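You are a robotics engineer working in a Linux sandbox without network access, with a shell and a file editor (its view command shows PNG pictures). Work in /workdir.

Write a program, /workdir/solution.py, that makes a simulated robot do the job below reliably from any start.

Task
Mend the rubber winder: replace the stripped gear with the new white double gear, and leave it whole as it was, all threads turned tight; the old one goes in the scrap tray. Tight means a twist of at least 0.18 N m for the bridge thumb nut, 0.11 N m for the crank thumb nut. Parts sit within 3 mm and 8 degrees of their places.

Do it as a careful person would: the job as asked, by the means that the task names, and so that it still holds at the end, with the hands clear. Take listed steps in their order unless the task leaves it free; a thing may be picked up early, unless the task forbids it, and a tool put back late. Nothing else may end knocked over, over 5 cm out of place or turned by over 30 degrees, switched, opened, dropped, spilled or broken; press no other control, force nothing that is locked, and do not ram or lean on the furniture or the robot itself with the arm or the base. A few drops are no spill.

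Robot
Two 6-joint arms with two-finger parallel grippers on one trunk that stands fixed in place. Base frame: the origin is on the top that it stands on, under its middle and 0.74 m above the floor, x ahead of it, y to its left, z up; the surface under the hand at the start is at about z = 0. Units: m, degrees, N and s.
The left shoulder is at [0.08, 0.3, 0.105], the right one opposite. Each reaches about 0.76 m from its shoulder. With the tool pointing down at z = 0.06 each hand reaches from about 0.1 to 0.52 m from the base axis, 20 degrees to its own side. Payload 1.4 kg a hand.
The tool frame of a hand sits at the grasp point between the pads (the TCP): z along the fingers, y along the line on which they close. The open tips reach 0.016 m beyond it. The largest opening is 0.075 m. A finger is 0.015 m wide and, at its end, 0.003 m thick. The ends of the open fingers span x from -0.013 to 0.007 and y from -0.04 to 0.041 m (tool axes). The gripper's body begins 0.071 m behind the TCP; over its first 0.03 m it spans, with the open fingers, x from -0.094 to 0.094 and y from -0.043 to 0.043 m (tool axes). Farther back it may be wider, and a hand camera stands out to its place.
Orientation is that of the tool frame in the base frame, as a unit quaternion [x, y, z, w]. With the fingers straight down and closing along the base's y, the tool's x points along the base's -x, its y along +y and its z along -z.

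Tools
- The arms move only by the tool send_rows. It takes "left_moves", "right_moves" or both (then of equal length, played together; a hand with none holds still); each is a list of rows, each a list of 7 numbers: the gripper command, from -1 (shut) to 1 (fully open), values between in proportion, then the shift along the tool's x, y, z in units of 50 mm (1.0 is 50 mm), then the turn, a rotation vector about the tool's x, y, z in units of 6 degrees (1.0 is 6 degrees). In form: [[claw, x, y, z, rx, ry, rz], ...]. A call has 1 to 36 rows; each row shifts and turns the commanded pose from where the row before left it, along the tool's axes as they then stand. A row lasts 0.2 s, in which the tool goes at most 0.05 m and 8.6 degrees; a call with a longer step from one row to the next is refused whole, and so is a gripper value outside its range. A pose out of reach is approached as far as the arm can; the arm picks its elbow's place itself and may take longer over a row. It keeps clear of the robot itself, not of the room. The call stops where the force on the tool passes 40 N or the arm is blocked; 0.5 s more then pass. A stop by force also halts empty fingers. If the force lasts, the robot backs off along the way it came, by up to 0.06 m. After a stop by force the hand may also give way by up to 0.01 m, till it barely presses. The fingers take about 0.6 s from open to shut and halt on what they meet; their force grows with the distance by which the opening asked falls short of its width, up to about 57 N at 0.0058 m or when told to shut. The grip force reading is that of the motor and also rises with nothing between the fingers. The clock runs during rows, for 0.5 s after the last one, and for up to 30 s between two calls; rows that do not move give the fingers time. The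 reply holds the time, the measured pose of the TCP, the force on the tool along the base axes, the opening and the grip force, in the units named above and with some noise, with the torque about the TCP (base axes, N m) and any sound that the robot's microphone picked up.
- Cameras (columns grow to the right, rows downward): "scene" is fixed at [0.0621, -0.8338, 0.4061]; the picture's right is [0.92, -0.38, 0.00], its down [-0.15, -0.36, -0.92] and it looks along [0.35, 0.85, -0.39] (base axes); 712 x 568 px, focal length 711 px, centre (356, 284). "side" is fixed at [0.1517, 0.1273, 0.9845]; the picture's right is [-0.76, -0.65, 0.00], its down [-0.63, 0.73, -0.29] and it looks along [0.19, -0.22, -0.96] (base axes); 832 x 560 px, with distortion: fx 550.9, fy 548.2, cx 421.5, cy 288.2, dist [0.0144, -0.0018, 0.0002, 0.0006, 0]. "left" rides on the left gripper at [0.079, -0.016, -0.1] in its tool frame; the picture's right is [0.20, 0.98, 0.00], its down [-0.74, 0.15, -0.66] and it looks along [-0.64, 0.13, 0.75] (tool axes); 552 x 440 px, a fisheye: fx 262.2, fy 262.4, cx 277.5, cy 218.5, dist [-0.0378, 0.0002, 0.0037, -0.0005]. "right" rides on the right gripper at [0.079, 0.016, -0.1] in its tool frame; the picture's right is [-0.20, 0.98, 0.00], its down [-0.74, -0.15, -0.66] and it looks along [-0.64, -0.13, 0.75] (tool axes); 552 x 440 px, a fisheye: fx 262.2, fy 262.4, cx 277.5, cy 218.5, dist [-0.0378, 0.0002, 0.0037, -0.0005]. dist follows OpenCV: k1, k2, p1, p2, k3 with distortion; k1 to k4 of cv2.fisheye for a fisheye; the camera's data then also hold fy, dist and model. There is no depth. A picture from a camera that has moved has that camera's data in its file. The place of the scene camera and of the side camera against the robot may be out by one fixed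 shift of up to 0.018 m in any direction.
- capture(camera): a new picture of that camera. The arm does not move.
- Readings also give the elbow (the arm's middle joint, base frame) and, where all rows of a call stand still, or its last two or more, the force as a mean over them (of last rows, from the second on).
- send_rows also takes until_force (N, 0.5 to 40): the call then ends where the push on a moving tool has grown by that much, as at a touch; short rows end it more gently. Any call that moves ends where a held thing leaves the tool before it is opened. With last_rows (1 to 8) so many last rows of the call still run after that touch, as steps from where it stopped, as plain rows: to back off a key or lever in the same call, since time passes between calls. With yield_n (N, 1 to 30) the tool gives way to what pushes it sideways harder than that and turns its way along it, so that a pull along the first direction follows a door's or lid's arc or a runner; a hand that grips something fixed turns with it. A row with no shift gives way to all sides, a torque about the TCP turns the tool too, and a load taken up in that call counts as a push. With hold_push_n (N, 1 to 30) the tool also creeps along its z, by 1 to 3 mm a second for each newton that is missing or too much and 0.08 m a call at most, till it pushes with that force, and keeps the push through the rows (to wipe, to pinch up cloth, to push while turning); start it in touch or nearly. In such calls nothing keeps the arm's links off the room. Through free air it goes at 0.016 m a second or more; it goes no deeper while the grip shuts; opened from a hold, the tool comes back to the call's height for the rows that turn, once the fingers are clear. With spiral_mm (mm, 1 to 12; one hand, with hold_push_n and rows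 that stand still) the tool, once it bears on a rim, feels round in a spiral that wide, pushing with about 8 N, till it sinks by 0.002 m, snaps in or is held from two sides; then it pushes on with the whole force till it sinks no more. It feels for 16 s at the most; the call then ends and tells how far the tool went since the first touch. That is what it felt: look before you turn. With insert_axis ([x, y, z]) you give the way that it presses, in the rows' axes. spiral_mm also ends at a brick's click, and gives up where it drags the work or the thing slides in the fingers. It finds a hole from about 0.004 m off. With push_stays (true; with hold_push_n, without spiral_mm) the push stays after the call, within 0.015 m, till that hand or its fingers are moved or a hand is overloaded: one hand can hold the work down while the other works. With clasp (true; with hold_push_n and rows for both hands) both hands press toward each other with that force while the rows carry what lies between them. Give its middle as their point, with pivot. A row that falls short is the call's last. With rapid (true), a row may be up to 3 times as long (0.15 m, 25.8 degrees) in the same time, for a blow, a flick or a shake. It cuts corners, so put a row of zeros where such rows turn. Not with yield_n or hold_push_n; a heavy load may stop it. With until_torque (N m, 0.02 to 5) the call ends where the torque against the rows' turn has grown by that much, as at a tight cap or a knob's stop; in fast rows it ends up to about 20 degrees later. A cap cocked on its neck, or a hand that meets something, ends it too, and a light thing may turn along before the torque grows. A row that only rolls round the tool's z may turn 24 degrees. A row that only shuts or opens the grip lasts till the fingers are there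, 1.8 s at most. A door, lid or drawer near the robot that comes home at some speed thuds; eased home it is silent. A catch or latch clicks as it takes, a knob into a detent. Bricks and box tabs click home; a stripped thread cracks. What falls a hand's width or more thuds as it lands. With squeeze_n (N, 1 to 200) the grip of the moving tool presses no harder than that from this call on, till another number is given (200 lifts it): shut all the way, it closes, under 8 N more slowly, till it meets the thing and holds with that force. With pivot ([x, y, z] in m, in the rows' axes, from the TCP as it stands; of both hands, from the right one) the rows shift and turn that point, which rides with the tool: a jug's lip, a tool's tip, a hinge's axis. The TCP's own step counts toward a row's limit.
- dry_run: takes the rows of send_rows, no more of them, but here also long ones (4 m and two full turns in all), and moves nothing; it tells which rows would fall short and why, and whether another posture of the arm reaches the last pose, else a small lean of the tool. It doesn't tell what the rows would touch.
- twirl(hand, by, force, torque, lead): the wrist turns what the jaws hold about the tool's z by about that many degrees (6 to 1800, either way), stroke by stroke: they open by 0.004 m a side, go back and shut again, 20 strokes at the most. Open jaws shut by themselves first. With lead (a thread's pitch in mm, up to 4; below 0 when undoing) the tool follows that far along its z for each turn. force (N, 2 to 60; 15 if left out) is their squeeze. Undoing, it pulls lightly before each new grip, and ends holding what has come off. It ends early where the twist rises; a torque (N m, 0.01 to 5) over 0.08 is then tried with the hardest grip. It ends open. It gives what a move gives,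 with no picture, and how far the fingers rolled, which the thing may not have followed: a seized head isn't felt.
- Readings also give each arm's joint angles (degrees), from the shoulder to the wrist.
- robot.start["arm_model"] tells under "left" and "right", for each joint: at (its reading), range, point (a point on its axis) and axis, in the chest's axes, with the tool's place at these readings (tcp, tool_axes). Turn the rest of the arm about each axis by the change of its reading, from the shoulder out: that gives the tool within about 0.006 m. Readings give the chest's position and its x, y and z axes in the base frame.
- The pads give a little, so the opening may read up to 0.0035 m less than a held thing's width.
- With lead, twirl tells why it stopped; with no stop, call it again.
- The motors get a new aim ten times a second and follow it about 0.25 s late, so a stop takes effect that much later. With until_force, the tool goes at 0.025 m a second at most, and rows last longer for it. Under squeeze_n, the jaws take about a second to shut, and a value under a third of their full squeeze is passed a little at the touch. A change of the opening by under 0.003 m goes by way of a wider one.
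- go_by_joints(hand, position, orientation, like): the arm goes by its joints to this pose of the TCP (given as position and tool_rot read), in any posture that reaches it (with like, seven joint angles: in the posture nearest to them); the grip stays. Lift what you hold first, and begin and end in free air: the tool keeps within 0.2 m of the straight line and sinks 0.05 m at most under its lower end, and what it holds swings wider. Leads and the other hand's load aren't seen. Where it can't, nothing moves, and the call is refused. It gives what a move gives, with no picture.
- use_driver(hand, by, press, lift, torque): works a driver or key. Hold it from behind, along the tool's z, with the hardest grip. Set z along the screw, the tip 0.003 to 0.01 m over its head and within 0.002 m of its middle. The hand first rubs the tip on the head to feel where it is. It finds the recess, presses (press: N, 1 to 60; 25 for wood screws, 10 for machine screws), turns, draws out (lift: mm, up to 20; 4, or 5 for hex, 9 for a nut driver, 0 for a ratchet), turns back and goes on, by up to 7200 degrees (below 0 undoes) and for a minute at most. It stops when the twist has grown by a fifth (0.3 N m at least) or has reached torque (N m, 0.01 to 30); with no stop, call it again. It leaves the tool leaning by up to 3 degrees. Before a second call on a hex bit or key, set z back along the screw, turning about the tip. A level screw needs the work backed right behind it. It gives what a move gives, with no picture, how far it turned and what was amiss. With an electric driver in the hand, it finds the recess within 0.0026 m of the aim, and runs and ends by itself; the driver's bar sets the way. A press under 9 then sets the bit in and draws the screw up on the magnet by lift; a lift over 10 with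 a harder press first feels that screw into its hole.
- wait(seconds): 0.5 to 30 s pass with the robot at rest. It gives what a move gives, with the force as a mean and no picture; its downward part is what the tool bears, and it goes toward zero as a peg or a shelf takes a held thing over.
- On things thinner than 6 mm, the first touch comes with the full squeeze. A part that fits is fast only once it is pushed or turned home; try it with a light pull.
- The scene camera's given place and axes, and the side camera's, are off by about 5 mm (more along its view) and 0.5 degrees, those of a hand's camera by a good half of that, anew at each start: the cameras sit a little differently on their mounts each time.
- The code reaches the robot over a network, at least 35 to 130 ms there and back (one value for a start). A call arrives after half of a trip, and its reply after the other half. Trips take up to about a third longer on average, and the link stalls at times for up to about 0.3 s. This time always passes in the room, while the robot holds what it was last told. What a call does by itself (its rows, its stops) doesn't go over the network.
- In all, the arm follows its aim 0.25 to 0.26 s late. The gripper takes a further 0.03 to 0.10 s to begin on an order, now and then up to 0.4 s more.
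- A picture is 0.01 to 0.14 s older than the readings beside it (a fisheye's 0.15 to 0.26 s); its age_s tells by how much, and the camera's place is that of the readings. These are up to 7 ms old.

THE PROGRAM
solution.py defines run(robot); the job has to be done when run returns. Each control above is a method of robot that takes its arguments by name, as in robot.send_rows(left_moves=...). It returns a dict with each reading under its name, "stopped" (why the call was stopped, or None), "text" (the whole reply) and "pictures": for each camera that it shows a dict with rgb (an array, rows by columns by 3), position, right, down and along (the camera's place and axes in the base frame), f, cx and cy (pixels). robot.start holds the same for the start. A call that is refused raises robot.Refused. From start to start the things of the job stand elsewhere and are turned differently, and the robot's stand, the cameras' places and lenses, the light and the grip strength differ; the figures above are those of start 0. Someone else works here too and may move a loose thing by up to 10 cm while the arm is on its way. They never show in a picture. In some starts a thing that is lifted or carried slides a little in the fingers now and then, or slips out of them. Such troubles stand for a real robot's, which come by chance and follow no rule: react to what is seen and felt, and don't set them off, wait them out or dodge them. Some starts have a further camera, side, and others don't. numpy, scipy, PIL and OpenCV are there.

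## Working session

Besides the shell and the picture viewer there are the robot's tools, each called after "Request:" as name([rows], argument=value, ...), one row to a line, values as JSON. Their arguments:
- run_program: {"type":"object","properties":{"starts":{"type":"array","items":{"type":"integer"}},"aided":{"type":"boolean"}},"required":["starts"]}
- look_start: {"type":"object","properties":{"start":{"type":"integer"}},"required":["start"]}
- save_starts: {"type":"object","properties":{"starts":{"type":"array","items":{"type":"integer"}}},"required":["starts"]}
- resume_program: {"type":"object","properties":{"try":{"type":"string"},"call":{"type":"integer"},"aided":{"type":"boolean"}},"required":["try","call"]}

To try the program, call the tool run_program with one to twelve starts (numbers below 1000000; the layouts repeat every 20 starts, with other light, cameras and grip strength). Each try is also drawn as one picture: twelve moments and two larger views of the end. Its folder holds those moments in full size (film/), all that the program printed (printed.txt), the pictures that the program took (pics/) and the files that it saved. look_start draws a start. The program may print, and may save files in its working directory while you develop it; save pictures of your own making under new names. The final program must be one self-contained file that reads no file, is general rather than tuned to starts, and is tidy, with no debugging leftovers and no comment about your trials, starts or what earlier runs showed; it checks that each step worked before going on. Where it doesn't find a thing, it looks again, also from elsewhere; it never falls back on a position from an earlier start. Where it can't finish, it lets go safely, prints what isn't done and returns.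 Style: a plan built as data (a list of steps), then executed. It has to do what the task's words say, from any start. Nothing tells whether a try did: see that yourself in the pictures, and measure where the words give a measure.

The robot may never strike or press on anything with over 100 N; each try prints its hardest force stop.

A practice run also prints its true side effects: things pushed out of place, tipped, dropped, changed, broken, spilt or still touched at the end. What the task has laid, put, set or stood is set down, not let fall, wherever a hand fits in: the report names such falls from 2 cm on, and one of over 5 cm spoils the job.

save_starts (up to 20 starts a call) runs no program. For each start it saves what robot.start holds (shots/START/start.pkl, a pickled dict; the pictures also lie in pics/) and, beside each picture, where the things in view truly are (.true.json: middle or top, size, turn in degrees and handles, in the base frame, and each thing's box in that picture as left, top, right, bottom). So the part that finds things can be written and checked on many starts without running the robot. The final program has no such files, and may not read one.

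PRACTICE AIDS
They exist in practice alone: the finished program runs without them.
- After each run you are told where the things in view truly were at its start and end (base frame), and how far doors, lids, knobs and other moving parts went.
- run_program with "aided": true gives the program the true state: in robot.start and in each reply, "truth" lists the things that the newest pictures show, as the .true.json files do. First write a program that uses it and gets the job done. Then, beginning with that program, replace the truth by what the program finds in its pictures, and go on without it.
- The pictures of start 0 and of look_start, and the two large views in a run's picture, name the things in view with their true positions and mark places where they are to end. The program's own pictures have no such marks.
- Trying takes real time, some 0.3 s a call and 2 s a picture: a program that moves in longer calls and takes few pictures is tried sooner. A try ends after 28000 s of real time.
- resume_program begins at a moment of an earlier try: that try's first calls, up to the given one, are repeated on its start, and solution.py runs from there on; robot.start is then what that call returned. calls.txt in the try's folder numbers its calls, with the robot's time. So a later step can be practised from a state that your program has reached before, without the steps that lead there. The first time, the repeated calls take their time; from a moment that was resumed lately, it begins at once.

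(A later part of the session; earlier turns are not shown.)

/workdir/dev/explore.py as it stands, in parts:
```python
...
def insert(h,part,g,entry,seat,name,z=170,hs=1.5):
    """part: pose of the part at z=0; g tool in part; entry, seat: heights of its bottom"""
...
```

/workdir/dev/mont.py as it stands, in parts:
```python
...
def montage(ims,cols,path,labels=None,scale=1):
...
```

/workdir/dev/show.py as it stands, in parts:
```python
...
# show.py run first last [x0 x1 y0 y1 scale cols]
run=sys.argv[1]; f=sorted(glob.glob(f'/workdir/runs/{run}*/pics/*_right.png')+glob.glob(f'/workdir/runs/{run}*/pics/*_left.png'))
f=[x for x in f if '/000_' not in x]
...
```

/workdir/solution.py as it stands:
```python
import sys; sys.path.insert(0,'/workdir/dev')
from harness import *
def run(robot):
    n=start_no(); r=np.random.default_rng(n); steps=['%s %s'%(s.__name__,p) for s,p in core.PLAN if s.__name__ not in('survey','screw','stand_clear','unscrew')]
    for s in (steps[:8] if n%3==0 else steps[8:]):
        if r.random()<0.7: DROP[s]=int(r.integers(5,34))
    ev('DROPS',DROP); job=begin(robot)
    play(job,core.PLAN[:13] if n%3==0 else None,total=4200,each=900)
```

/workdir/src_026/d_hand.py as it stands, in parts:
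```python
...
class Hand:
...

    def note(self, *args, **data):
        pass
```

```bash
cd /workdir; cat src/g_handling.py
```

```text
# ---------------------------------------------------------------- handling things

class Handling(Bench):
    """Picking up, setting down and sliding onto pins."""
    HOVER = 16

    def __init__(self, robot):
        super().__init__(robot)
        self.reserved = []

    def grip_for(self, hand, part):
        """The handiest grip that the arm reaches and that touches nothing, with the part's width there."""
        bearing, obstacles = hand.bearing(part.middle)[0], self.obstacles(part)
        grip = part.grip((part.heading or bearing) - yaw_of(part.pose))
        if part.on_winder and abs(wrap(yaw_of(part.pose @ grip) - bearing)) < 110:
            return grip, part.width
        own = apply(part.pose, part.shape.rims)
        for margin, slant in ((4, 0.21), (1, 0.21), (1, 0.5)):
            for grip, (_, width, depth) in part.grips(bearing):
                tool = part.pose @ grip
                if tilt_of(tool) > 133 and abs(tool[2, 1]) < slant:
                    lifted = part.tool_for(grip, width)
                    bodies = hand.gripper(lifted, width + PLAY)
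                    if ((lifted - tool)[2, 3] < depth + 1 and headroom(own, bodies, 0.3) > 0
                            and not hand.strain(lifted) and headroom(obstacles, bodies, margin) > 0):
                        return grip, width
        part.lost = True
        raise Trouble(f"the {part.name} cannot be gripped where it lies")

    def reach_for(self, hand, part, grip, width):
        """Brings the open jaws round a part."""
        hand.width = width
        hand.jaw_rows(width + PLAY)
        self.travel(hand, part.tool_for(grip, width), self.HOVER)
        for _ in range(4):
            view = self.look(hand)
            pose = self.match(view, part, part.pose, *((1.6, 3 * max(2, part.rock)) if part.on_winder else ()))
            if pose is None:
                part.lost = True
                raise Trouble(f"the {part.name} is not where it was")
            part.pose = pose
            if hand.line_up(part.tool_for(grip, width), FINGERTIP, self.HOVER, 1.2):
                break
        hand.lower(part.tool_for(grip, width), FINGERTIP, 0.7, 1.5)

    def close_on(self, hand, part):
        hand.grip()
        if not -4.5 < hand.opening - hand.width < 2.5:
            part.lost = True
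            raise Trouble(f"the jaws missed the {part.name}")
        view, across = hand.look(), hand.pose[:3, 1]
        pose = at(*across * (across @ (hand.pose - part.pose)[:3, 3])) @ part.pose
        part.pose, shares = part.shape.fit([self.sight(view, part)], pose, at(*pose[:3, 3], yaw_of(hand.pose)),
                                           [0.7, 0.3, 0, 0.5, 0.7, 2 * bool(part.period)], [1.6, 0, 0, 0, 0, 0])
        hand.note("match", part=part.name, at=part.pose, score=shares[0], colour=None)
        hand.load, hand.grasp = part, inverse(hand.pose) @ part.pose

    def check_grasp(self, hand):
        """Looks at the held part, and follows it if it has slid or swung between the pads."""
        part, view = hand.load, hand.look()
        how = [(view, view.fingers)], hand.held, at(*apply(hand.pose, [0, 0, 8]), yaw_of(hand.pose))
        part.pose, (best,) = part.shape.fit(*how, [0.2, 0.2, 0, 0.3, 0.4, 0.5 * bool(part.period)])
        kept, kept_share = part.pose, best
        for reaches, enough in (([5, 0, 10, 0, 6, 0], 0.88), ([2.4, 0, 2.4, 0, 35, 0], 0.55)):
            if best < enough:
                pose, (share,) = part.shape.fit(*how, [1.5, 0.3, 2, 0.7, 5, bool(part.period)], reaches)
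                if share > max(best + 0.1, 0.35):
                    part.pose, best = pose, share
        hand.note("grasp", part=part.name, was=hand.held, kept=kept, slid=part.pose, scores=(kept_share, best))
        hand.grasp = inverse(hand.pose) @ part.pose
        return view

    def lift(self, hand):
        part, start = hand.load, hand.pose
        clear = part.first + 4 if part.on_winder else part.pose[2, 3] + 16
        for extra in (5, 12, 20):
            hand.go(raised(start, max(0, clear - (start @ hand.grasp)[2, 3]) + extra), step=6)
            self.check_grasp(hand)
            if part.pose[2, 3] > clear:
                return
        raise Trouble(f"the {part.name} does not come free")

    def fetch(self, hand, part):
        """Ends with the part in the usual grip, clear of what it stood on. One that has gone astray
        is sought, and one that has fallen over is first stood up."""
        for _ in range(5):
            if hand.load is not part:
                if part.lost:
                    self.seek(hand, part)
                self.reach_for(hand, part, *self.grip_for(hand, part))
                self.close_on(hand, part)
            self.lift(hand)
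            if hand.width == part.width and part.is_usual(inverse(hand.grasp)):
                return
            self.stand_up(hand)
        raise Trouble(f"the {part.name} cannot be stood up")

    def stand_up(self, hand):
        """Sets the held part on the mat as nearly upright as the hand can lean."""
        part, tool = hand.load, inverse(hand.grasp)
        axis = np.cross(tool[:3, 2], -UP)
        for lean in range(46, 0, -4):
            excess = np.radians(max(0, 180 - tilt_of(tool) - lean))
            attitude = frame(turn(axis * excess / (np.linalg.norm(axis) + 1e-9)), [0, 0, 0])
            if underside(attitude @ tool, hand.opening) > min(part.shape.lowest(attitude), apply(attitude @ tool, FINGERTIP)[2]) - 3:
                break
        hand.note("say", text=f"STAND UP lean {lean} rel {180 - tilt_of(tool):.0f} left {tilt_of(attitude):.0f}")
        self.set_down(hand, self.free_spot(hand, part, hand.grasp, attitude))

    def free_spot(self, hand, part, grasp, attitude=np.eye(4)):
        """The nearest place on the mat where the part can be set down and picked up again.
        What the left hand reaches is kept for the old gear."""
        obstacles, here = np.vstack([self.obstacles(part), *self.reserved]), hand.pose[:2, 3]
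        near, far = (200, 410) if part.name == "old gear" else (450, np.inf)
        places = [place for place in sorted(MAT_POINTS, key=lambda place: np.linalg.norm(place[:2] - here))
                  if 200 < hand.bearing(place)[1] < 380 and near < self.left.bearing(place)[1] < far]
        for margin, turned, place in product((24, 12), (0, 45, -45, 90, -90), places):
            bearing = hand.bearing(place)[0]
            pose = at(*place, bearing + turned - yaw_of(attitude @ inverse(grasp))) @ attitude
            pose = raised(pose, MAT_Z - part.shape.lowest(pose))
            rims, tool = apply(pose, part.shape.rims), pose @ inverse(grasp)
            if (abs(wrap(part.heading + yaw_of(pose) - bearing, part.period or 1)) < 100
                    and rims[:, 0].min() > -135 and np.abs(rims[:, 1]).max() < 420 and hand.bearing(rims.T)[1].max() < 430
                    and headroom(obstacles, part.shape.bodies(pose), margin) > 0
                    and headroom(obstacles, hand.gripper(tool, hand.width + PLAY), 12) > 0 and not hand.strain(tool)):
                return pose
        raise Trouble(f"there is no room for the {part.name}")

    def turned_for(self, hand, pose, yaw, period=0):
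        """The pose turned about its z, by whole periods, to bring the holding tool nearest to `yaw`."""
        turned = wrap(yaw - yaw_of(pose @ inverse(hand.grasp)))
        return pose @ at(0, 0, 0, turned - wrap(turned, period) if period else turned)

    def turned_clear(self, hand, pose):
        """The pose of a round part, turned so that the holding hand touches nothing and reaches it well."""
        def trouble(pose):
            tool = pose @ inverse(hand.grasp)
            return headroom(obstacles, hand.gripper(tool, hand.width + PLAY), 6) < 0, hand.strain(raised(tool, 12))

        obstacles, bearing = self.obstacles(), hand.bearing(pose[:3, 3])[0]
        return min((self.turned_for(hand, pose, bearing + turned) for turned in TURNS), key=trouble)

    def let_go(self, hand):
        """Opens the jaws, lifts them off and looks at how the part stands."""
        hand.load.pose, hand.load, self.views = hand.held, None, []
        hand.grip(hand.width + 12)
        hand.go(raised(hand.pose, self.HOVER + 6), step=6)
        return self.look(hand)

    def set_down(self, hand, pose):
        """Lowers the held part till it bears, and lets go. If it does not stay so, it counts as lost."""
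        part = hand.load
        self.travel(hand, pose @ inverse(hand.grasp), 26)
        self.check_grasp(hand)
        goal, point = pose @ inverse(hand.grasp), apply(hand.grasp, part.shape.middle)
        goal = raised(goal, max(0.0, MAT_Z - underside(goal, hand.opening)))
        hand.line_up(goal, point, 26, 3, 4)
        left = hand.lower(goal, point, 4, 2.5)
        hand.note("seat", part=part.name, off=gap(pose, hand.held))
        if left > 5:
            self.reserved.append(apply(pose, part.shape.rims))
            raise Trouble(f"something is in the way of the {part.name}")
        view = self.let_go(hand)
        upright = at(*part.pose[:2, 3], part.shape.lowest(pose), yaw_of(part.pose))
        found = self.match(view, part, upright) if tilt_of(pose) < 20 else None
        part.pose, part.lost = (part.pose, True) if found is None else (found, False)

    def work_down(self, hand, aim, height, radii):
        """Stirs the held part round `aim`, in one circle after another, till it is below `height`."""
        for radius in radii:
            hand.note("probe", part=hand.load.name, off=gap(aim, hand.held))
            if hand.held[2, 3] < height:
                break
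            hand.stir(aim, radius, hand.load.rock)
        return hand.held[2, 3] < height

    def thread(self, hand, seat, first, gates):
        """Brings the held part over a pin that ends at the height `first`, works it into the close fits
        that begin at the heights `gates`, and slides it down to the pose `seat`."""
        def level(height):
            return raised(seat, height - seat[2, 3])

        part, entry, height = hand.load, level(gates[0]), first - gates[0] + 9
        self.travel(hand, entry @ inverse(hand.grasp), height)
        for _ in range(5):
            self.check_grasp(hand)
            goal, point = entry @ inverse(hand.grasp), hand.grasp[:3, 3]
            if hand.line_up(goal, point, height, 0.55, 0.5 if part.shape is BRIDGE else 1.5):
                break
        hand.lower(goal, point, 7)
        self.check_grasp(hand)
        for x, y in [(1, 1), (1, -1), (-1, 1), (1, 1), (1, -1), (-1, -1)] * (part.shape is CRANK):
            hand.note("probe", part=part.name, off=gap(entry, hand.held))
            if hand.held[2, 3] > gates[0] - 2.5:
                hand.coax(entry, np.array([x, y, 0]) / np.sqrt(2))
        free = all(self.work_down(hand, level(gate - 7), gate - 3, (0.8, 1.5, 2.2, 3.2, 4.5, 6.0)) for gate in gates)
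        for stage in np.linspace(gates[-1] - 7, seat[2, 3], int((gates[-1] - seat[2, 3]) / 16) + 2)[1:]:
            if free:
                hand.go(level(stage - 2) @ inverse(hand.grasp), step=4)
                free = self.work_down(hand, level(stage - 3), stage + 2, (0.5, 0.5, 1.0))
        view = self.check_grasp(hand)
        if part.pose[2, 3] > min(gates[-1] - 3, seat[2, 3] + 12):
            self.follow_winder(view)
            raise Trouble(f"the {part.name} does not go onto its pin")
```

```bash
cd /workdir; cat src/h_job.py; cat dev/harness.py
```

```text
# ---------------------------------------------------------------- the job

class Job(Handling):
    """The steps of the plan. Each one raises Trouble unless it has seen or felt that it worked,
    and may then be begun again."""
    THREAD = 6.0
    SPARE_TWIST = 0.18

    def __init__(self, robot):
        super().__init__(robot)
        self.trestles = None

    def survey(self, part):
        """Finds the winder on the mat's grid, where the camera sits on the hand, and a loose part."""
        hand = self.right
        if not hand.fixes:
            self.find_origin(hand)
            self.set_mount(hand, ((-60, -200), (20, -250), (60, -170)))
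        self.seek(hand, part)

    def find_origin(self, hand):
        hand.go(tool_at(*hand.pose[:2, 3], 190))
        for place in ((255, -200), (230, -120), (250, -280), (300, -200)):
            hand.go(tool_at(*place, 190, 0, 8))
            view = hand.picture()
            view.pose = view.fit_to_mat(at(-330, 170, 0) @ view.pose, inverse(hand.mount)[:3, 3])
            shift = None if view.pose is None else find_winder(view)
            if shift is not None:
                pose = at(*-shift, 0) @ view.pose
                hand.base = at(*(pose @ inverse(hand.mount) - hand.pose)[:2, 3], 0)
                hand.fixes.append((hand.joints, pose))
                hand.calibrate()
                self.left.base = hand.base
                return
        raise Trouble("the winder is not to be seen")

    def find_square(self, hand):
        """The mat's grid repeats, so the things on it must tell over which square the other hand is."""
        hand.go(tool_at(*hand.pose[:2, 3], 180))
        for place in np.array([[-20, 300], [10, 250], [-50, 230]]):
            hand.go(tool_at(*place, 180, hand.bearing(place)[0], 8))
            view = hand.look()
            if view.placed:
                shift = at(*self.square_in(view), 0)
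                hand.fixes = [(hand.joints, inverse(shift) @ view.pose)]
                return hand.calibrate()
        raise Trouble("the mat is not to be seen")

    def square_in(self, view):
        things = [Part("mat", MAT), self.parts["tray"], self.parts["frame"], self.parts["bridge"]]
        return max(combinations(*[around(GRID_STEP, GRID_STEP)] * 2), key=lambda shift: sum(
            part.shape.fit([(view, view.fingers)], at(*shift, 0) @ part.pose, np.eye(4), [1, 1, 0, 0, 0, 0])[1][0] for part in things))

    def set_mount(self, hand, places):
        shifts = []
        for place in places:
            self.travel(hand, tool_at(*place, 90, hand.bearing(np.array(place))[0]), 0)
            shifts.append(fit_mount(hand.look(), hand.mount, hand.opening)[0][:3, 3])
        hand.mount = frame(hand.mount[:3, :3], np.median(shifts, 0))
        hand.calibrate()

    def put_aside(self, hand, pose):
        part = hand.load
        self.set_down(hand, pose)
        if part.lost:
            raise Trouble(f"the {part.name} does not stand as it was put")

    def park(self, part):
        hand = self.right
        self.fetch(hand, part)
        self.put_aside(hand, self.free_spot(hand, part, hand.grasp))

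    def trestle_for(self, nut):
        """The place on the mat where a bridge nut is to carry one end of the bridge."""
        if self.trestles is None:
            bridge = self.parts["bridge"]
            self.trestles = self.free_spot(self.right, bridge, inverse(bridge.grip(0)))
            self.reserved.append(apply(raised(self.trestles, 14), BRIDGE.rims))
        return self.trestles @ at(0, 50 * np.sign(nut.home[1, 3]), 0)

    def make_trestle(self, nut):
        hand = self.right
        self.fetch(hand, nut)
        self.put_aside(hand, self.turned_clear(hand, self.trestle_for(nut)))

    def park_on_trestles(self, part):
        """Lays the thin bridge on its nuts, where the jaws get a good hold of it again."""
        hand, nuts = self.right, [self.parts["left nut"], self.parts["right nut"]]
        for nut in nuts:
            if hand.load is not part and np.linalg.norm((nut.pose - self.trestle_for(nut))[:3, 3]) > 10:
                self.make_trestle(nut)
        self.fetch(hand, part)
        left, right = (nut.pose[:3, 3] for nut in nuts)
        self.put_aside(hand, at(*(left + right) / 2 + 14 * UP, np.degrees(np.arctan2(*(left - right)[:2] * [-1, 1]))))

    def park_on_peg(self, part):
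        """Sets the crank, which cannot stand alone, on its rest."""
        hand, rest = self.right, at(-30, 170, MAT_Z)
        self.fetch(hand, part)
        self.thread(hand, rest, 21, [21])
        found = self.match(self.let_go(hand), part, rest, 3.2)
        if found is None:
            part.lost = True
            raise Trouble(f"the {part.name} is not on its rest")
        part.pose = found

    def put_on(self, part):
        """Slides a part down its pin to its place; a nut, to where its thread begins."""
        hand, gear = self.right, self.parts["drive gear"]
        if part.shape is CRANK:
            if hand.load or part.lost:
                self.park_on_peg(part)
            found = self.match(self.peer(hand, gear.middle, 0, 90), gear, gear.pose, 0.8, 24)
            gear.pose = gear.pose if found is None else found
        self.fetch(hand, part)
        if part.twist:
            seat = self.turned_clear(hand, raised(part.home, self.THREAD))
        else:
            seat = self.turned_for(hand, part.home, part.heading, part.period)
        key = wrap(yaw_of(gear.pose) - yaw_of(seat), 90) if part.shape is CRANK else 0
        self.thread(hand, seat @ at(0, 0, 0, key), part.first, part.gates)
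        if abs(key) > 2:
            hand.go(seat @ inverse(hand.grasp), step=4)
        view = self.let_go(hand)
        found = self.match_on_pin(view, part, raised(part.pose, (seat - part.pose)[2, 3]))
        if found is None or found[2, 3] > seat[2, 3] + 2:
            part.lost = True
            raise Trouble(f"the {part.name} does not sit in its place")
        part.pose = raised(found, (seat - found)[2, 3])

    def scrap(self, part):
        """The left hand lays a part in the tray."""
        hand, tray = self.left, self.parts["tray"]
        if not hand.fixes:
            self.withdraw(self.right)
            self.find_square(hand)
            self.set_mount(hand, ((-60, 400), (40, 380), (40, 250)))
        if hand.load is None:
            self.find_tray(hand, self.peer(hand, tray.middle, 0, 130))
        self.fetch(hand, part)
        self.put_aside(hand, self.turned_for(hand, raised(tray.pose, 4), hand.bearing(tray.middle)[0]))
        self.find_tray(hand, self.peer(hand, tray.middle, 0, 130))
        if (np.abs(apply(inverse(tray.pose) @ part.pose, part.shape.rims)) > [46, 61, 30]).any():
            raise Trouble(f"the {part.name} is not in the tray")

    def find_tray(self, hand, view):
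        tray = self.parts["tray"]
        found = self.match(view, tray, tray.pose, 6, 6)
        if found is None:
            self.seek(hand, tray)
        else:
            tray.pose = found

    def withdraw(self, hand):
        """Takes a hand clear of the work, to its own side."""
        place = hand.foot + at(0, 0, 0, 20 if hand is self.left else -20)[:3, 0] * 260
        self.travel(hand, tool_at(*place[:2], 150), 0)

    def stand_clear(self, _):
        for hand in (self.right, self.left):
            self.withdraw(hand)

    # ------------------------------------------------------------ nuts

    def sweep(self, hand, nut):
        """The widest range of yaws through which the open jaws can turn round a nut."""
        obstacles = self.obstacles(nut)
        obstacles = obstacles[obstacles[:, 2] > nut.home[2, 3] + 19]
        yaws = hand.bearing(nut.home[:3, 3])[0] + around(105, 5)
        runs = ndimage.label([headroom(obstacles, hand.gripper(at(*nut.home[:3, 3]) @ nut.grip(yaw), nut.width + 11), 2) > 0
                              for yaw in yaws])[0]
        yaws = yaws[runs == np.bincount(runs)[1:].argmax() + 1]
        return yaws[0], yaws[-1]

    def surround(self, hand, nut, yaw):
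        self.reach_for(hand, nut, nut.grip(yaw - yaw_of(nut.pose)), nut.width)

    def swing_back(self, hand, nut, yaw):
        """Swings the open jaws round a nut to a yaw, and gives the tool's place for gripping it."""
        place = (nut.pose @ nut.grip(0))[:3, 3] + 1.5 * UP
        hand.send(hand.jaw_rows(nut.width + 11) + hand.swing_rows(place, yaw_of(hand.pose), yaw), rapid=True)
        return place

    def spin(self, hand, nut, start, end, turns, squeezes):
        """Turns a nut in strokes from one yaw to the other. `squeezes` are how much narrower than the nut
        the jaws are set in the first stroke and in the others."""
        rise = (end - start) / 360
        for count in range(int(np.ceil(turns / abs(rise) - 0.01))):
            place = self.swing_back(hand, nut, start)
            nut.pose = raised(nut.pose, np.clip(rise, -self.height_of(nut), self.THREAD - self.height_of(nut)))
            hand.send(hand.jaw_rows(nut.width - squeezes[count > 0]) + hand.swing_rows(place + rise * UP, start, end), rapid=True)
            hand.note("say", text=f"stroke {count} twist {hand.twist:.3f} gf {hand.reply['right_grip_force']}")
            if count % 3 == 0:
                hand.look()

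    @staticmethod
    def height_of(nut):
        return (nut.pose - nut.home)[2, 3]

    def unscrew(self, nut):
        """Ends with the nut off its thread, in the hand."""
        hand = self.right
        if nut.lost:
            self.seek(hand, nut)
        if hand.load or not nut.on_winder:
            return
        low, high = self.sweep(hand, nut)
        self.surround(hand, nut, low)
        turns = self.THREAD + 0.3 - self.height_of(nut)
        for _ in range(8):
            self.spin(hand, nut, low, high, turns, (5, 2.8))
            hand.grip(nut.width + PLAY)
            self.surround(hand, nut, (low + high) / 2)
            self.close_on(hand, nut)
            start = hand.pose
            for pull in (9, 15):
                hand.go(raised(start, pull), step=4)
                if hand.pose[2, 3] > start[2, 3] + 4:
                    return
            hand.load, turns = None, 0.5
        raise Trouble(f"the {nut.name} does not come off")

    def screw(self, nut):
        """Runs a nut down with a light grip, then turns it on in small steps till it is tight with some twist
        to spare. That is done with the hand square to the arm, where the arm's friction shows least in the twist."""
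        hand, enough = self.right, nut.twist + self.SPARE_TWIST
        if nut.lost:
            self.seek(hand, nut)
        if hand.load or not nut.on_winder:
            self.put_on(nut)
        low, high = self.sweep(hand, nut)
        self.surround(hand, nut, high)
        self.spin(hand, nut, high, low, self.height_of(nut), (2.5, 2.5))
        high = np.clip(hand.bearing(nut.middle)[0] + 20, low + 45, high)
        low = max(low, high - 50)
        for _ in range(6):
            place, yaw, twist = self.swing_back(hand, nut, high), high, 0.0
            hand.grip(None, 35)
            while yaw > low + 5 and twist < enough:
                step = min(yaw - low, 3 if twist > 0.13 else 8)
                hand.send(hand.swing_rows(place, yaw, yaw - step, 30))
                yaw, twist = yaw - step, -hand.twist
                hand.note("say", text=f"tighten {yaw:.0f} {yaw_of(hand.pose):.1f} twist {hand.twist:.3f} gf {hand.reply['right_grip_force']}")
            hand.grip(nut.width + 12, 200)
            if twist >= enough:
                break
        hand.go(raised(hand.pose, self.HOVER + 6), step=6)
        found = self.match_on_pin(self.look(hand), nut, raised(nut.home, 2.5))
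        if found is None or twist < enough or (found - nut.home)[2, 3] > 2:
            nut.pose, nut.lost = (nut.pose, True) if found is None else (found, False)
            raise Trouble(f"the {nut.name} is not down and tight")

    # ------------------------------------------------------------ when things go wrong

    def attempt(self, step, part, tries=6):
        """Does a step, beginning it again after trouble. True if it worked."""
        hand = self.left if step is Job.scrap else self.right
        for _ in range(tries):
            try:
                if hand.fixes and hand.load is None:
                    hand.aim_anew()
                    self.take_stock(hand)
                step(self, part)
                return True
            except (Trouble, hand.robot.Refused, ValueError, cv2.error) as trouble:
                print(f"Trouble: {trouble}.")
                hand.note("say", text=f"TROUBLE {trouble}")
                if hand.load is None:
                    with suppress(Trouble):
                        hand.grip(max(hand.opening, hand.width + PLAY), 200)
        return False

    def give_up(self):
        """Sets down what is held, and takes the hands clear."""
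        for hand in (self.right, self.left):
            if hand.load:
                with suppress(Trouble):
                    self.lift(hand)
                    self.stand_up(hand)
            with suppress(Trouble):
                if hand.load:
                    self.let_go(hand)
                if hand.fixes:
                    self.withdraw(hand)


PLAN = [
    (Job.survey, "new gear"),
    (Job.unscrew, "crank nut"), (Job.park, "crank nut"),
    (Job.park_on_peg, "crank"),
    (Job.unscrew, "left nut"), (Job.make_trestle, "left nut"),
    (Job.unscrew, "right nut"), (Job.make_trestle, "right nut"),
    (Job.park_on_trestles, "bridge"),
    (Job.park, "spacer"),
    (Job.park, "drive gear"),
    (Job.park, "old gear"),
    (Job.put_on, "new gear"),
    (Job.put_on, "drive gear"),
    (Job.put_on, "spacer"),
    (Job.put_on, "bridge"),
    (Job.put_on, "right nut"), (Job.screw, "right nut"),
    (Job.put_on, "left nut"), (Job.screw, "left nut"),
    (Job.put_on, "crank"),
    (Job.put_on, "crank nut"), (Job.screw, "crank nut"),
    (Job.scrap, "old gear"),
    (Job.stand_clear, "frame"),
]


def run(robot):
    job = Job(robot)
    for index, (step, name) in enumerate(PLAN):
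        if not job.attempt(step, job.parts[name]):
            job.give_up()
            print("Not done:", "; ".join(f"{step.__name__.replace('_', ' ')}: {name}" for step, name in PLAN[index:]))
            return
    print("The winder is mended, and the stripped gear is in the scrap tray.")
"""practice harness: counts calls, logs, pickles the job between steps"""
import pickle,os,sys,glob,types,numpy as np,time,traceback
np.set_printoptions(precision=2,suppress=True,linewidth=200)
def load_core():
    m=types.ModuleType('core'); sys.modules['core']=m
    src=''.join(open(f).read() for f in sorted(glob.glob('/workdir/src/[a-z]_*.py')))
    open('core_used.py','w').write(src) if 'runs' in os.getcwd() else None
    exec(compile(src,'core_used.py','exec'),m.__dict__); return m
core=load_core()
class Proxy:
    def __init__(s,robot,n=0): s._r=robot; s.n=n; s.start=robot.start; s.Refused=robot.Refused; s.t=0; s.truth=None; s.npic=0
    def __getattr__(s,k):
        if k.startswith('_'): raise AttributeError(k)
        f=getattr(s._r,k)
        def g(**kw):
            if k=='send_rows' and DROP and JOB:
                key=[x for x in kw if x.endswith('_moves')][0]; h=getattr(JOB[0],key[:-6]); rows=kw[key]
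                if h.load and STEP[0] in DROP:
                    if DROP[STEP[0]]<len(rows):
                        i=max(1,DROP.pop(STEP[0])); op=min(1,(h.opening+9)/37.5-1)
                        rows=rows[:i]+[[op]+r[1:] for r in rows[i:i+2]]+[[op]+[0.0]*6]*2+[[-1.0]+[0.0]*6]*2
                        s.n+=1; r=f(**dict(kw,**{key:rows[-36:]})); r['stopped']='test drop'; s.t=r['t']; ev(s.n,'TEST DROP',h.load.name); return r
                    DROP[STEP[0]]-=len(rows)
            if s.t>LIMIT[0]: raise TimeoutError('practice limit')
            s.n+=1; r=f(**kw); s.t=r.get('t',s.t)
            if 'truth' in r: s.truth=r['truth']
            if k=='capture': s.pic=list(r['pictures'].values())[0]
            txt=r.get('text','')
            if r.get('stopped') or any(w in txt for w in('hear','ound','thud','click','crack','out of reach')): ev('%d SAYS %s | %s'%(s.n,r.get('stopped'),[l for l in txt.split('\n') if any(w in l for w in('hear','ound','thud','click','crack','out of reach'))]))
            return r
        return g
    def __getstate__(s): return dict(n=s.n,t=s.t)
DROP={}; LIMIT=[1e9]; LOG=[]; STEP=['']; W0=[np.zeros(3)]
TN={'crank nut':'crank thumb nut','left nut':'bridge thumb nut','right nut':'bridge thumb nut','crank':'crank','bridge':'gear bridge','spacer':'spacer collar','drive gear':'drive gear','old gear':'stripped gear','new gear':'white double gear','tray':'scrap tray','frame':'winder frame','pegs':'-'}
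def ev(*a):
    if 'runs' in os.getcwd():
        with open('events.txt','a') as f: print(*a,file=f)
def f1(v): return '['+' '.join('%.1f'%x for x in v)+']'
def brief(P): return '%s y%.1f t%.1f'%(f1(P[:3,3]),core.yaw_of(P),core.tilt_of(P))
def true_of(truth,name,near):
    c=[t for t in truth or [] if t['name']==TN[name] and 'centre' in t]
    if not c: return 'T?'
    t=min(c,key=lambda t:np.linalg.norm(np.array(t['centre'])*1e3+W0[0]-near)); p=np.array(t['centre'])*1e3+W0[0]
    if name=='crank': a=np.radians(t['yaw']+90); p[:2]-=25.5*np.array([-np.sin(a),np.cos(a)])
    return 'T[%.0f %.0f %.1f] y%.0f t%d'%(p[0],p[1],p[2]-t['size'][2]*500,core.wrap(t['yaw']+90),t['tilt'])
D6=np.array([1,1,1,57.3,57.3,57.3])
def note(self,kind,**d):
    d.update(kind=kind,side=self.side,n=self.robot.n,t=self.robot.t,joints=self.joints,pose=self.pose,aim=self.aim,opening=self.opening,mount=self.mount,base=self.base,offsets=self.offsets,step=STEP[0],claw=self.claw,load=self.load and self.load.name,grasp=self.grasp,twist=self.twist)
    r=self.reply; d['F']=r.get(self.side+'_wrist_force'); d['Tq']=r.get(self.side+'_wrist_torque'); d['gf']=r.get(self.side+'_grip_force'); d['reported']=self.reported
    n=self.robot.n; truth=getattr(self.robot,'truth',None)
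    if 'view' in d:
        d.pop('view'); d['pic']={k:v for k,v in self.robot.pic.items() if k!='rgb'}; d['truth']=truth
        if JOB: d['poses']={k:p.pose for k,p in JOB[0].parts.items()}; d['lost']=[k for k,p in JOB[0].parts.items() if p.lost]
        if d['fit'] is None: ev(n,'NO GRID',brief(self.pose))
        else:
            c=core.gap(self.pose,d['fit']@core.inverse(self.mount))*D6
            if np.abs(c).max()>3.5: ev(n,'big correction',f1(c))
    elif kind=='match' and (d['part']!='frame' or d['score']<0.4): ev(n,'match',d['part'],brief(d['at']),'s%.2f c%s'%(d['score'],d['colour'] and round(d['colour'],2)),true_of(truth,d['part'],d['at'][:3,3]))
    elif kind=='grasp':
        g=core.inverse(d['was'])@d['slid']
        ev(n,'grasp',d['part'],brief(d['kept']),'s%.2f/%.2f'%d['scores'],'slid',f1(core.gap(d['was'],d['slid'])*D6),'op%.1f'%self.opening,true_of(truth,d['part'],d['kept'][:3,3]))
    elif kind in('probe','seat'): ev(n,kind,d['part'],f1(d['off']*D6),'F',d['F'])
    elif kind=='miss': ev(n,'   miss',f1(d['miss'][:2]),'%.1f'%np.degrees(d['miss'][5]),''.join('%d'%o for o in d['off']))
    elif kind=='say': ev(n,d['text'])
    LOG.append(d)
core.Hand.note=note; JOB=[]
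def save(job,name):
    for h in (job.right,job.left): h.reply={k:v for k,v in h.reply.items() if k!='pictures'}
    shapes={k:p.shape for k,p in job.parts.items()}
    for p in job.parts.values(): p.shape=None
    views,job.views=job.views,[]
    pickle.dump(job,open('state_%d.pkl'%job.right.robot.n,'wb')); pickle.dump(LOG,open('log.pkl','wb')); job.views=views
    for k,p in job.parts.items(): p.shape=shapes[k]
    ev('== %s: call %d t %.0f cpu %.0f'%(name,job.right.robot.n,job.right.robot.t,time.process_time())); STEP[0]=name
def origin(robot):
    c=[t['centre'] for t in robot.start.get('truth',[]) if t['name']=='winder frame']
    if c: W0[0]=-np.array([c[0][0],c[0][1],0])*1e3
def begin(robot):
    origin(robot); JOB[:]=[core.Job(Proxy(robot))]; return JOB[0]
def load(folder,n):
    job=pickle.load(open(glob.glob('/workdir/runs/%s/state_%d.pkl'%(folder,n))[0],'rb'))
    for k,p in core.make_parts().items():
        old=job.parts[k]; keep=old.pose,old.home; old.__dict__.update(p.__dict__); old.pose,old.home=keep
    return job
def resume(robot,folder,n):
    job=load(folder,n); p=Proxy(robot,n); origin(robot)
    job.right.robot=job.left.robot=p; JOB[:]=[job]
    for h in (job.right,job.left): h.take(robot.start) if h.side+'_position' in robot.start else 0
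    return job
def err(h,G):
    return core.gap(G,h.pose)*D6
def start_no(): return int(os.getcwd().split('start')[-1])
def play(job,plan=None,total=2300,each=650):
    for step,name in plan or core.PLAN:
        STEP[0]='%s %s'%(step.__name__,name)
        LIMIT[0]=min(total,job.right.robot.t+each)
        try: ok=job.attempt(step,job.parts[name])
        except TimeoutError: save(job,'timeout '+STEP[0]); print('TIMEOUT',STEP[0],job.right.robot.t); return False
        except Exception: ev('CRASH',traceback.format_exc()); save(job,'crash'); raise
        if not ok:
            save(job,'gave up '+STEP[0]); print('GAVE UP',STEP[0],job.right.robot.t); LIMIT[0]=1e9; job.give_up(); return False
        save(job,STEP[0])
    print('done',job.right.robot.t,'cpu',round(time.process_time())); return True
def probe_nuts(job):
    """after the job: how much farther do the nuts turn, at what reading, until the thread cracks"""
    c=core; hand=job.right; LIMIT[0]=1e9
    def tyaw(nut):
        hand.picture(); L=[t for t in hand.robot.truth if t['name']==TN[nut.name] and 'centre' in t]
        return min(L,key=lambda t:np.linalg.norm(np.array(t['centre'])*1e3+W0[0]-nut.middle))['yaw'] if L else np.nan
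    for name in ('right nut','left nut','crank nut'):
        nut=job.parts[name]; STEP[0]='probe '+name
        try:
            hand.aim_anew(); low,high=job.sweep(hand,nut); high=np.clip(hand.bearing(nut.middle)[0]+20,low+45,high); low=max(low,high-50)
            job.surround(hand,nut,high); place=job.swing_back(hand,nut,high); yaw=high; z=[]
            while yaw>low+5:
                hand.send(hand.swing_rows(place,yaw,yaw-5,30)); yaw-=5; z.append(-hand.twist)
            ev('PROBE',name,'free',np.array(z).round(2))
            for stroke in range(2):
                place=job.swing_back(hand,nut,high); yaw=high; hand.grip(None,200); out=[]; y0=tyaw(nut); h0=c.yaw_of(hand.pose)
                while yaw>low+3 and -hand.twist<0.9:
                    hand.send(hand.swing_rows(place,yaw,yaw-3,30)); yaw-=3
                    out.append('%.0f/%.0f/%.2f'%(h0-c.yaw_of(hand.pose),c.wrap(y0-tyaw(nut)),-hand.twist))
                    if 'crack' in hand.reply['text']: break
                ev('PROBE',name,' '.join(out)); big=-hand.twist>=0.9; hand.grip(nut.width+12,200)
                if big: break
            hand.go(c.raised(hand.pose,22),step=6)
        except c.Trouble as e: ev('PROBE trouble',e); hand.grip(nut.width+12,200); hand.go(c.raised(hand.pose,22),step=6)
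def curve(job,name,ways,squeeze=200,stop=0.95):
    c=core; hand=job.right; LIMIT[0]=1e9; nut=job.parts[name]
    def tyaw():
        hand.picture(); L=[t for t in hand.robot.truth if t['name']==TN[nut.name] and 'centre' in t]
        return min(L,key=lambda t:np.linalg.norm(np.array(t['centre'])*1e3+W0[0]-nut.middle))['yaw'] if L else np.nan
    hand.aim_anew(); low,high=job.sweep(hand,nut); high=np.clip(hand.bearing(nut.middle)[0]+20,low+45,high); low=max(low,high-50)
    job.surround(hand,nut,high); y0=tyaw()
    for way in ways:
        yaw=low if way>0 else high
        place=job.swing_back(hand,nut,yaw); hand.grip(None,squeeze); out=[]; h0=c.yaw_of(hand.pose)
        for k in range(15):
            try: hand.send(hand.swing_rows(place,yaw,yaw+3*way,30))
            except c.Trouble as e: out.append('halt')
            yaw+=3*way; tw=hand.twist
            out.append('%.0f/%.0f/%.2f'%(c.yaw_of(hand.pose)-h0,c.wrap(tyaw()-y0),tw))
            if abs(tw)>stop: break
        ev('CURVE',name,way,' '.join(out)); hand.grip(nut.width+12,200)
    hand.go(c.raised(hand.pose,22),step=6)
```

```bash
cd /workdir; cp solution.py dev/sol_drops.py
cat > dev/build.py <<'E'
"""concatenates src into the self-contained solution.py, without the practice hooks"""
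import glob,re,sys
src='\n'.join(open(f).read().strip('\n')+'\n\n' for f in sorted(glob.glob('/workdir/src/[a-z]_*.py')))
src=src.replace('\n    def note(self, *args, **data):\n        pass\n','')
src=''.join(l for l in src.splitlines(True) if '.note(' not in l and 'kept_share' not in l)
src=re.sub(r'\n{4,}','\n\n\n',src).rstrip('\n')+'\n'
assert 'note' not in src
compile(src,'solution.py','exec')
open(sys.argv[1] if len(sys.argv)>1 else '/workdir/solution.py','w').write(src)
print(len(src.splitlines()),'lines, longest',max(map(len,src.splitlines())))
E
python dev/build.py; python -m pyflakes solution.py 2>&1 | head; head -c 600 solution.py; ls dev | tr '\n' ' '
```

```text
1741 lines, longest 135
python3.13: No module named pyflakes
from contextlib import suppress
from functools import cached_property
from itertools import product

import cv2
import numpy as np
from scipy import ndimage
from scipy.spatial import ConvexHull
from scipy.spatial.transform import Rotation

# Lengths are in millimetres. Places are given in the winder's frame: its origin lies on the table
# under the middle of the winder, z points up and y runs along the winder toward the scrap tray.
MAT_Z = 9.0
GRID_STEP = 20.0
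GRID_ORIGIN = np.array([9.8, -0.3])
MAT_POINTS = np.array([[x, y, MAT_Z] for x in range(-130, 211, 10) for y in range(-420, 421, 10)])
S3.pkl S6_0.pkl S6_3.pkl S6_6.pkl __pycache__ build.py data.py e50.py e51.py e52.py ed.py edge.py evs.sh explore.py feat.pkl harness.py insp.pkl kin.py lg.py m1.py m2.py m3.py mock.py mont.py mot.py orth.py ov.py plot.py rings.py show.py slides.py sol_drops.py t1.py t10.py t11.py t12.py t13.py t14.py t15.py t16.py t17.py t18.py t19.py t2.py t20.py t21.py t22.py t23.py t24.py t25.py t26.py t27.py t28.py t3.py t30.py t31.py t32.py t33.py t34.py t35.py t36.py t37.py t38.py t4.py t40.py t41.py t42.py t43.py t44.py t5.py t50.py t51.py t52.py t53.py t54.py t55.py t6.py t7.py t8.py t9.py tg.py views1.py vis.py 
```

Request:
run_program(starts=[101,104])

```text
start 101: the program ran to its end; ended at 1645 s after 726 calls; force stops 0; side effects: none; picture: runs/027_start101/film.png
truly, at the start (base frame, m): pinion middle [0.355, -0.02, 0.068], turned -90.0 degrees; white double gear middle [0.328, -0.324, 0.019], turned -54.0 degrees; drive gear middle [0.355, -0.1, 0.082], turned -90.0 degrees; gear bridge middle [0.355, -0.071, 0.086], turned -90.0 degrees; crank middle [0.355, -0.074, 0.115], turned -90.0 degrees; bridge thumb nut middle [0.355, 0.006, 0.096], turned -90.0 degrees; bridge thumb nut middle [0.355, -0.148, 0.096], turned -90.0 degrees; crank thumb nut middle [0.355, -0.1, 0.123], turned -90.0 degrees; stripped gear middle [0.355, -0.06, 0.063], turned -90.0 degrees; scrap tray top [0.325, 0.26, 0.013], turned -90.0 degrees; scrap tray middle [0.325, 0.26, 0.022], turned -90.0 degrees; winder frame middle [0.355, -0.07, 0.071], turned -90.0 degrees; winder board middle [0.395, -0.07, 0.014], turned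 -90.0 degrees; ring weight middle [0.335, -0.61, 0.01], turned -90.0 degrees; ring weight middle [0.27, -0.61, 0.01], turned -90.0 degrees; winder leaflet middle [0.685, -0.07, 0.133], turned -90.0 degrees
truly, at the end (base frame, m): pinion middle [0.355, -0.02, 0.068], turned -94.0 degrees; white double gear middle [0.355, -0.06, 0.063], turned 20.0 degrees; drive gear middle [0.355, -0.1, 0.082], turned -91.0 degrees; gear bridge middle [0.355, -0.071, 0.086], turned -90.0 degrees; crank middle [0.355, -0.074, 0.115], turned -91.0 degrees; bridge thumb nut middle [0.355, 0.006, 0.096], turned 19.0 degrees; bridge thumb nut middle [0.355, -0.148, 0.096], turned 67.0 degrees; crank thumb nut middle [0.355, -0.1, 0.123], turned -27.0 degrees; stripped gear middle [0.323, 0.261, 0.023], turned -26.0 degrees; scrap tray top [0.325, 0.26, 0.013], turned -90.0 degrees; scrap tray middle [0.325, 0.26, 0.022], turned -90.0 degrees; ring weight middle [0.27, -0.61, 0.01], turned -90.0 degrees; ring weight middle [0.335, -0.61, 0.01], turned -90.0 degrees; bare wing panel middle [0.139, -0.595, 0.014], turned 90.0 degrees; ring weight middle [0.27, -0.675, 0.01], turned -90.0 degrees; ring weight middle [0.335, -0.675, 0.01], turned -90.0 degrees
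Trouble: the bridge has slipped out.
Trouble: the crank does not sit in its place.
The winder is mended, and the stripped gear is in the scrap tray.

start 104: the program ran to its end; ended at 1497 s after 665 calls; force stops 0; side effects: none; picture: runs/027_start104/film.png
truly, at the start (base frame, m): pinion middle [0.305, -0.12, 0.068], turned -90.0 degrees; white double gear middle [0.197, -0.257, 0.019], turned 137.0 degrees; drive gear middle [0.305, -0.2, 0.082], turned -90.0 degrees; gear bridge middle [0.305, -0.171, 0.086], turned -90.0 degrees; crank middle [0.305, -0.174, 0.115], turned -90.0 degrees; bridge thumb nut middle [0.305, -0.094, 0.096], turned -90.0 degrees; bridge thumb nut middle [0.305, -0.248, 0.096], turned -90.0 degrees; crank thumb nut middle [0.305, -0.2, 0.123], turned -90.0 degrees; stripped gear middle [0.305, -0.16, 0.063], turned -90.0 degrees; scrap tray top [0.275, 0.16, 0.013], turned -90.0 degrees; winder board middle [0.345, -0.17, 0.014], turned -90.0 degrees; winder frame middle [0.305, -0.17, 0.071], turned -90.0 degrees; scrap tray middle [0.275, 0.16, 0.022], turned -90.0 degrees; winder leaflet middle [0.635, -0.17, 0.133], turned -90.0 degrees; ring weight middle [0.285, -0.71, 0.01], turned -90.0 degrees
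truly, at the end (base frame, m): pinion middle [0.304, -0.12, 0.068], turned -90.0 degrees; white double gear middle [0.304, -0.16, 0.063], turned -88.0 degrees; drive gear middle [0.304, -0.2, 0.082], turned -91.0 degrees; gear bridge middle [0.304, -0.172, 0.086], turned -90.0 degrees; crank middle [0.305, -0.174, 0.115], turned -91.0 degrees; bridge thumb nut middle [0.304, -0.094, 0.096], turned 30.0 degrees; bridge thumb nut middle [0.304, -0.248, 0.096], turned 124.0 degrees; crank thumb nut middle [0.304, -0.2, 0.123], turned 47.0 degrees; stripped gear middle [0.275, 0.159, 0.023], turned -49.0 degrees; scrap tray top [0.275, 0.16, 0.013], turned -90.0 degrees; winder frame middle [0.304, -0.17, 0.071], turned -90.0 degrees; winder board middle [0.345, -0.17, 0.014], turned -90.0 degrees; scrap tray middle [0.275, 0.16, 0.022], turned -90.0 degrees; ring weight middle [0.285, -0.71, 0.01], turned -90.0 degrees; ring weight middle [0.22, -0.71, 0.01], turned -90.0 degrees; winder leaflet middle [0.635, -0.17, 0.133], turned -90.0 degrees
The winder is mended, and the stripped gear is in the scrap tray.
```

View /workdir/runs/027_start101/film.png

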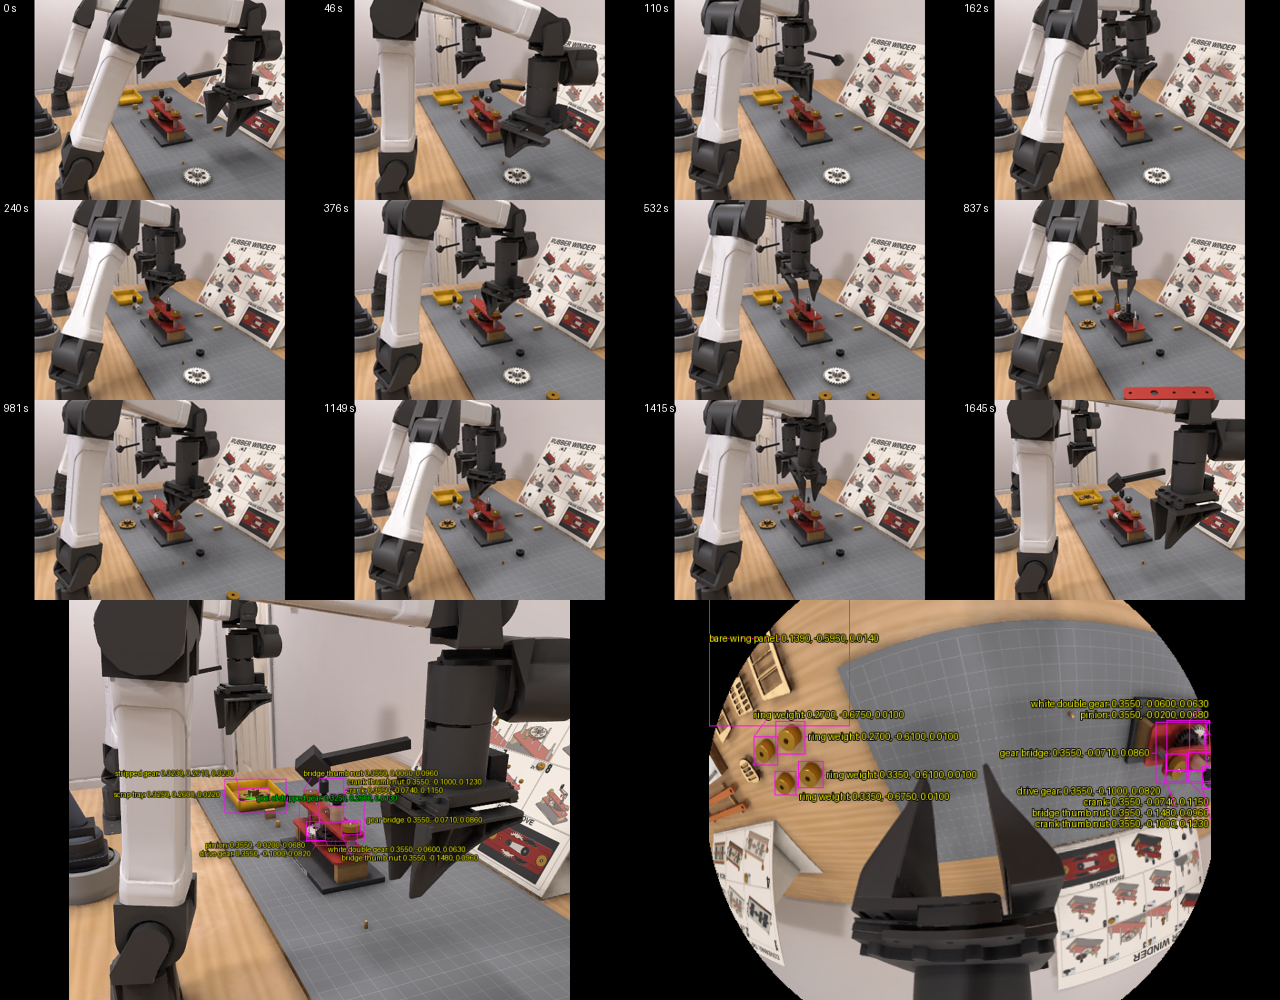

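```bash
cd /workdir; cp solution.py sol_027.py; ls runs/027_start101 | head -20; ls runs/027_start101/pics | wc -l; cat runs/027_start101/printed.txt; grep -n -i "thud\|left the\|slip" runs/027_start101/calls.txt | head; sed -n 1,3p runs/027_start101/calls.txt | cut -c1-200
```

```text
calls.txt
film
film.png
pics
printed.txt
solution.py
440
Trouble: the bridge has slipped out.
Trouble: the crank does not sit in its place.
The winder is mended, and the stripped gear is in the scrap tray.
1 1.6 s send_rows
2 3.8 s send_rows
3 3.8 s capture
```

```bash
cd /workdir; stat -c '%y %n' sol_027.py solution.py dev/build.py runs/027_start10*/{calls.txt,solution.py,film.png} ; ls -l --time-style=full-iso runs/027_start101/pics | sed -n '2p;100p;$p'; for d in runs/026_start6[19] runs/024_start41; do stat -c '%y %n' $d/core_used.py $d/film.png; done; uptime
```

```text
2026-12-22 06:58:15.074364898 +0000 sol_027.py
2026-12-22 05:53:16.018367868 +0000 solution.py
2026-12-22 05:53:15.955451534 +0000 dev/build.py
1970-01-01 00:00:00.000000000 +0000 runs/027_start101/calls.txt
1970-01-01 00:00:00.000000000 +0000 runs/027_start104/calls.txt
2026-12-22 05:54:50.058422861 +0000 runs/027_start101/solution.py
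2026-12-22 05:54:47.143363040 +0000 runs/027_start104/solution.py
1970-01-01 00:00:00.000000000 +0000 runs/027_start101/film.png
1970-01-01 00:00:00.000000000 +0000 runs/027_start104/film.png
-rw-r--r-- 1 agent agent    274 1970-01-01 00:00:00.000000000 +0000 000_left.json
-rw-r--r-- 1 agent agent    274 1970-01-01 00:00:00.000000000 +0000 219_right.json
-rw-r--r-- 1 agent agent 304847 1970-01-01 00:00:00.000000000 +0000 783_left.png
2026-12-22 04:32:17.769318697 +0000 runs/026_start61/core_used.py
1970-01-01 00:00:00.000000000 +0000 runs/026_start61/film.png
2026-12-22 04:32:16.321920374 +0000 runs/026_start69/core_used.py
1970-01-01 00:00:00.000000000 +0000 runs/026_start69/film.png
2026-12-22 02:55:40.824110146 +0000 runs/024_start41/core_used.py
1970-01-01 00:00:00.000000000 +0000 runs/024_start41/film.png
 06:58:21 up  8:57,  0 users,  load average: 0.01, 0.03, 0.06
```

```bash
cd /workdir; awk '{printf "%s:%s:%s ", $1,int($2),substr($4,1,1)}' runs/027_start101/calls.txt | tr ' ' '\n' | grep -n ":g" | tr '\n' ' '; echo; ls runs/027_start101/pics | grep png | tr '\n' ' ' | sed 's/_right.png//g'; cat dev/mont.py | head -20
```

```text
20:20:54:g 67:67:185:g 85:85:215:g 131:131:357:g 204:204:523:g 216:216:548:g 218:218:551:g 246:246:632:g 261:261:660:g 277:277:691:g 294:294:723:g 319:319:764:g 345:345:809:g 365:365:838:g 392:392:898:g 416:416:939:g 480:480:1079:g 502:502:1114:g 539:539:1229:g 569:569:1285:g 632:632:1416:g 654:654:1450:g 724:724:1639:g 
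000_left.png 000 000_scene.png 000_side.png 003 006 008 011 014 017 019 022 025 029 035 045 055 065 072 074 077 081 083 088 092 096 098 101 103 105 108 113 117 126 135 143 149 153 156 158 163 166 168 172 180 188 196 204 211 219 227 231 234 236 238 242 247 249 252 254 260 263 265 267 269 273 275 278 280 283 287 291 295 297 299 303 306 308 311 314 316 320 323 325 329 331 334 338 341 344 347 349 351 354 357 361 364 367 369 372 374 376 378 380 388 391 394 397 399 401 403 405 408 412 415 417 420 422 425 428 430 437 440 444 447 449 451 458 460 462 465 468 470 474 481 489 496 503 511 518 531 534 538 541 543 545 547 549 551 554 558 562 570 577 585 593 596 598 600 603 605 607 610 612 620 623 627 629 631 633 635 638 640 644 646 648 651 653 656 658 660 663 665 667 669 672 674 676 678 680 684 689 692 694 697 699 701 704 706 708 711 715 717 721 729 736 743 753 757_left.png 759_left.png 761_left.png 763_left.png 765_left.png 767_left.png 770_left.png 773_left.png 775_left.png 777_left.png 781_left.png 783_left.png import sys,pickle,cv2,numpy as np
def montage(ims,cols,path,labels=None,scale=1):
    h,w=ims[0].shape[:2]; rows=-(-len(ims)//cols); W=np.zeros((rows*h,cols*w,3),np.uint8)
    for i,im in enumerate(ims):
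        im=np.ascontiguousarray(im)
        if labels: cv2.putText(im,str(labels[i]),(4,16),0,0.55,(0,255,0),1,cv2.LINE_AA)
        W[i//cols*h:i//cols*h+h,i%cols*w:i%cols*w+w]=im
    if scale!=1: W=cv2.resize(W,None,fx=scale,fy=scale,interpolation=cv2.INTER_AREA if scale<1 else cv2.INTER_CUBIC)
    cv2.imwrite(path,W[...,::-1])
```

```bash
cd /workdir; cat > dev/mp.py <<'E'
import sys,glob,cv2
sys.path.insert(0,'/workdir/dev')
from mont import montage
run=sys.argv[1]; ims=[];lab=[]
for n in sys.argv[2:]:
    f=glob.glob('/workdir/runs/%s/pics/%03d_*.png'%(run,int(n)))[0]
    im=cv2.imread(f)[...,::-1]; ims.append(im[40:400,76:476]); lab.append(n)
montage(ims,4,'/workdir/pics/m1.png',lab,0.85)
E
python dev/mp.py 027_start101 208 211 219 227 231 234 236 238 242 247 249 252 254 260 263 265 2>&1 | tail -1;  python dev/mp.py 027_start101 227 231 234 236 238 242 247 249 252 254 260 263; cp pics/m1.png pics/m2.png; python dev/mp.py 027_start101 607 610 612 620 623 627 629 631 633 635 638 640 644 646 660 669
```

```text
IndexError: list index out of range
```

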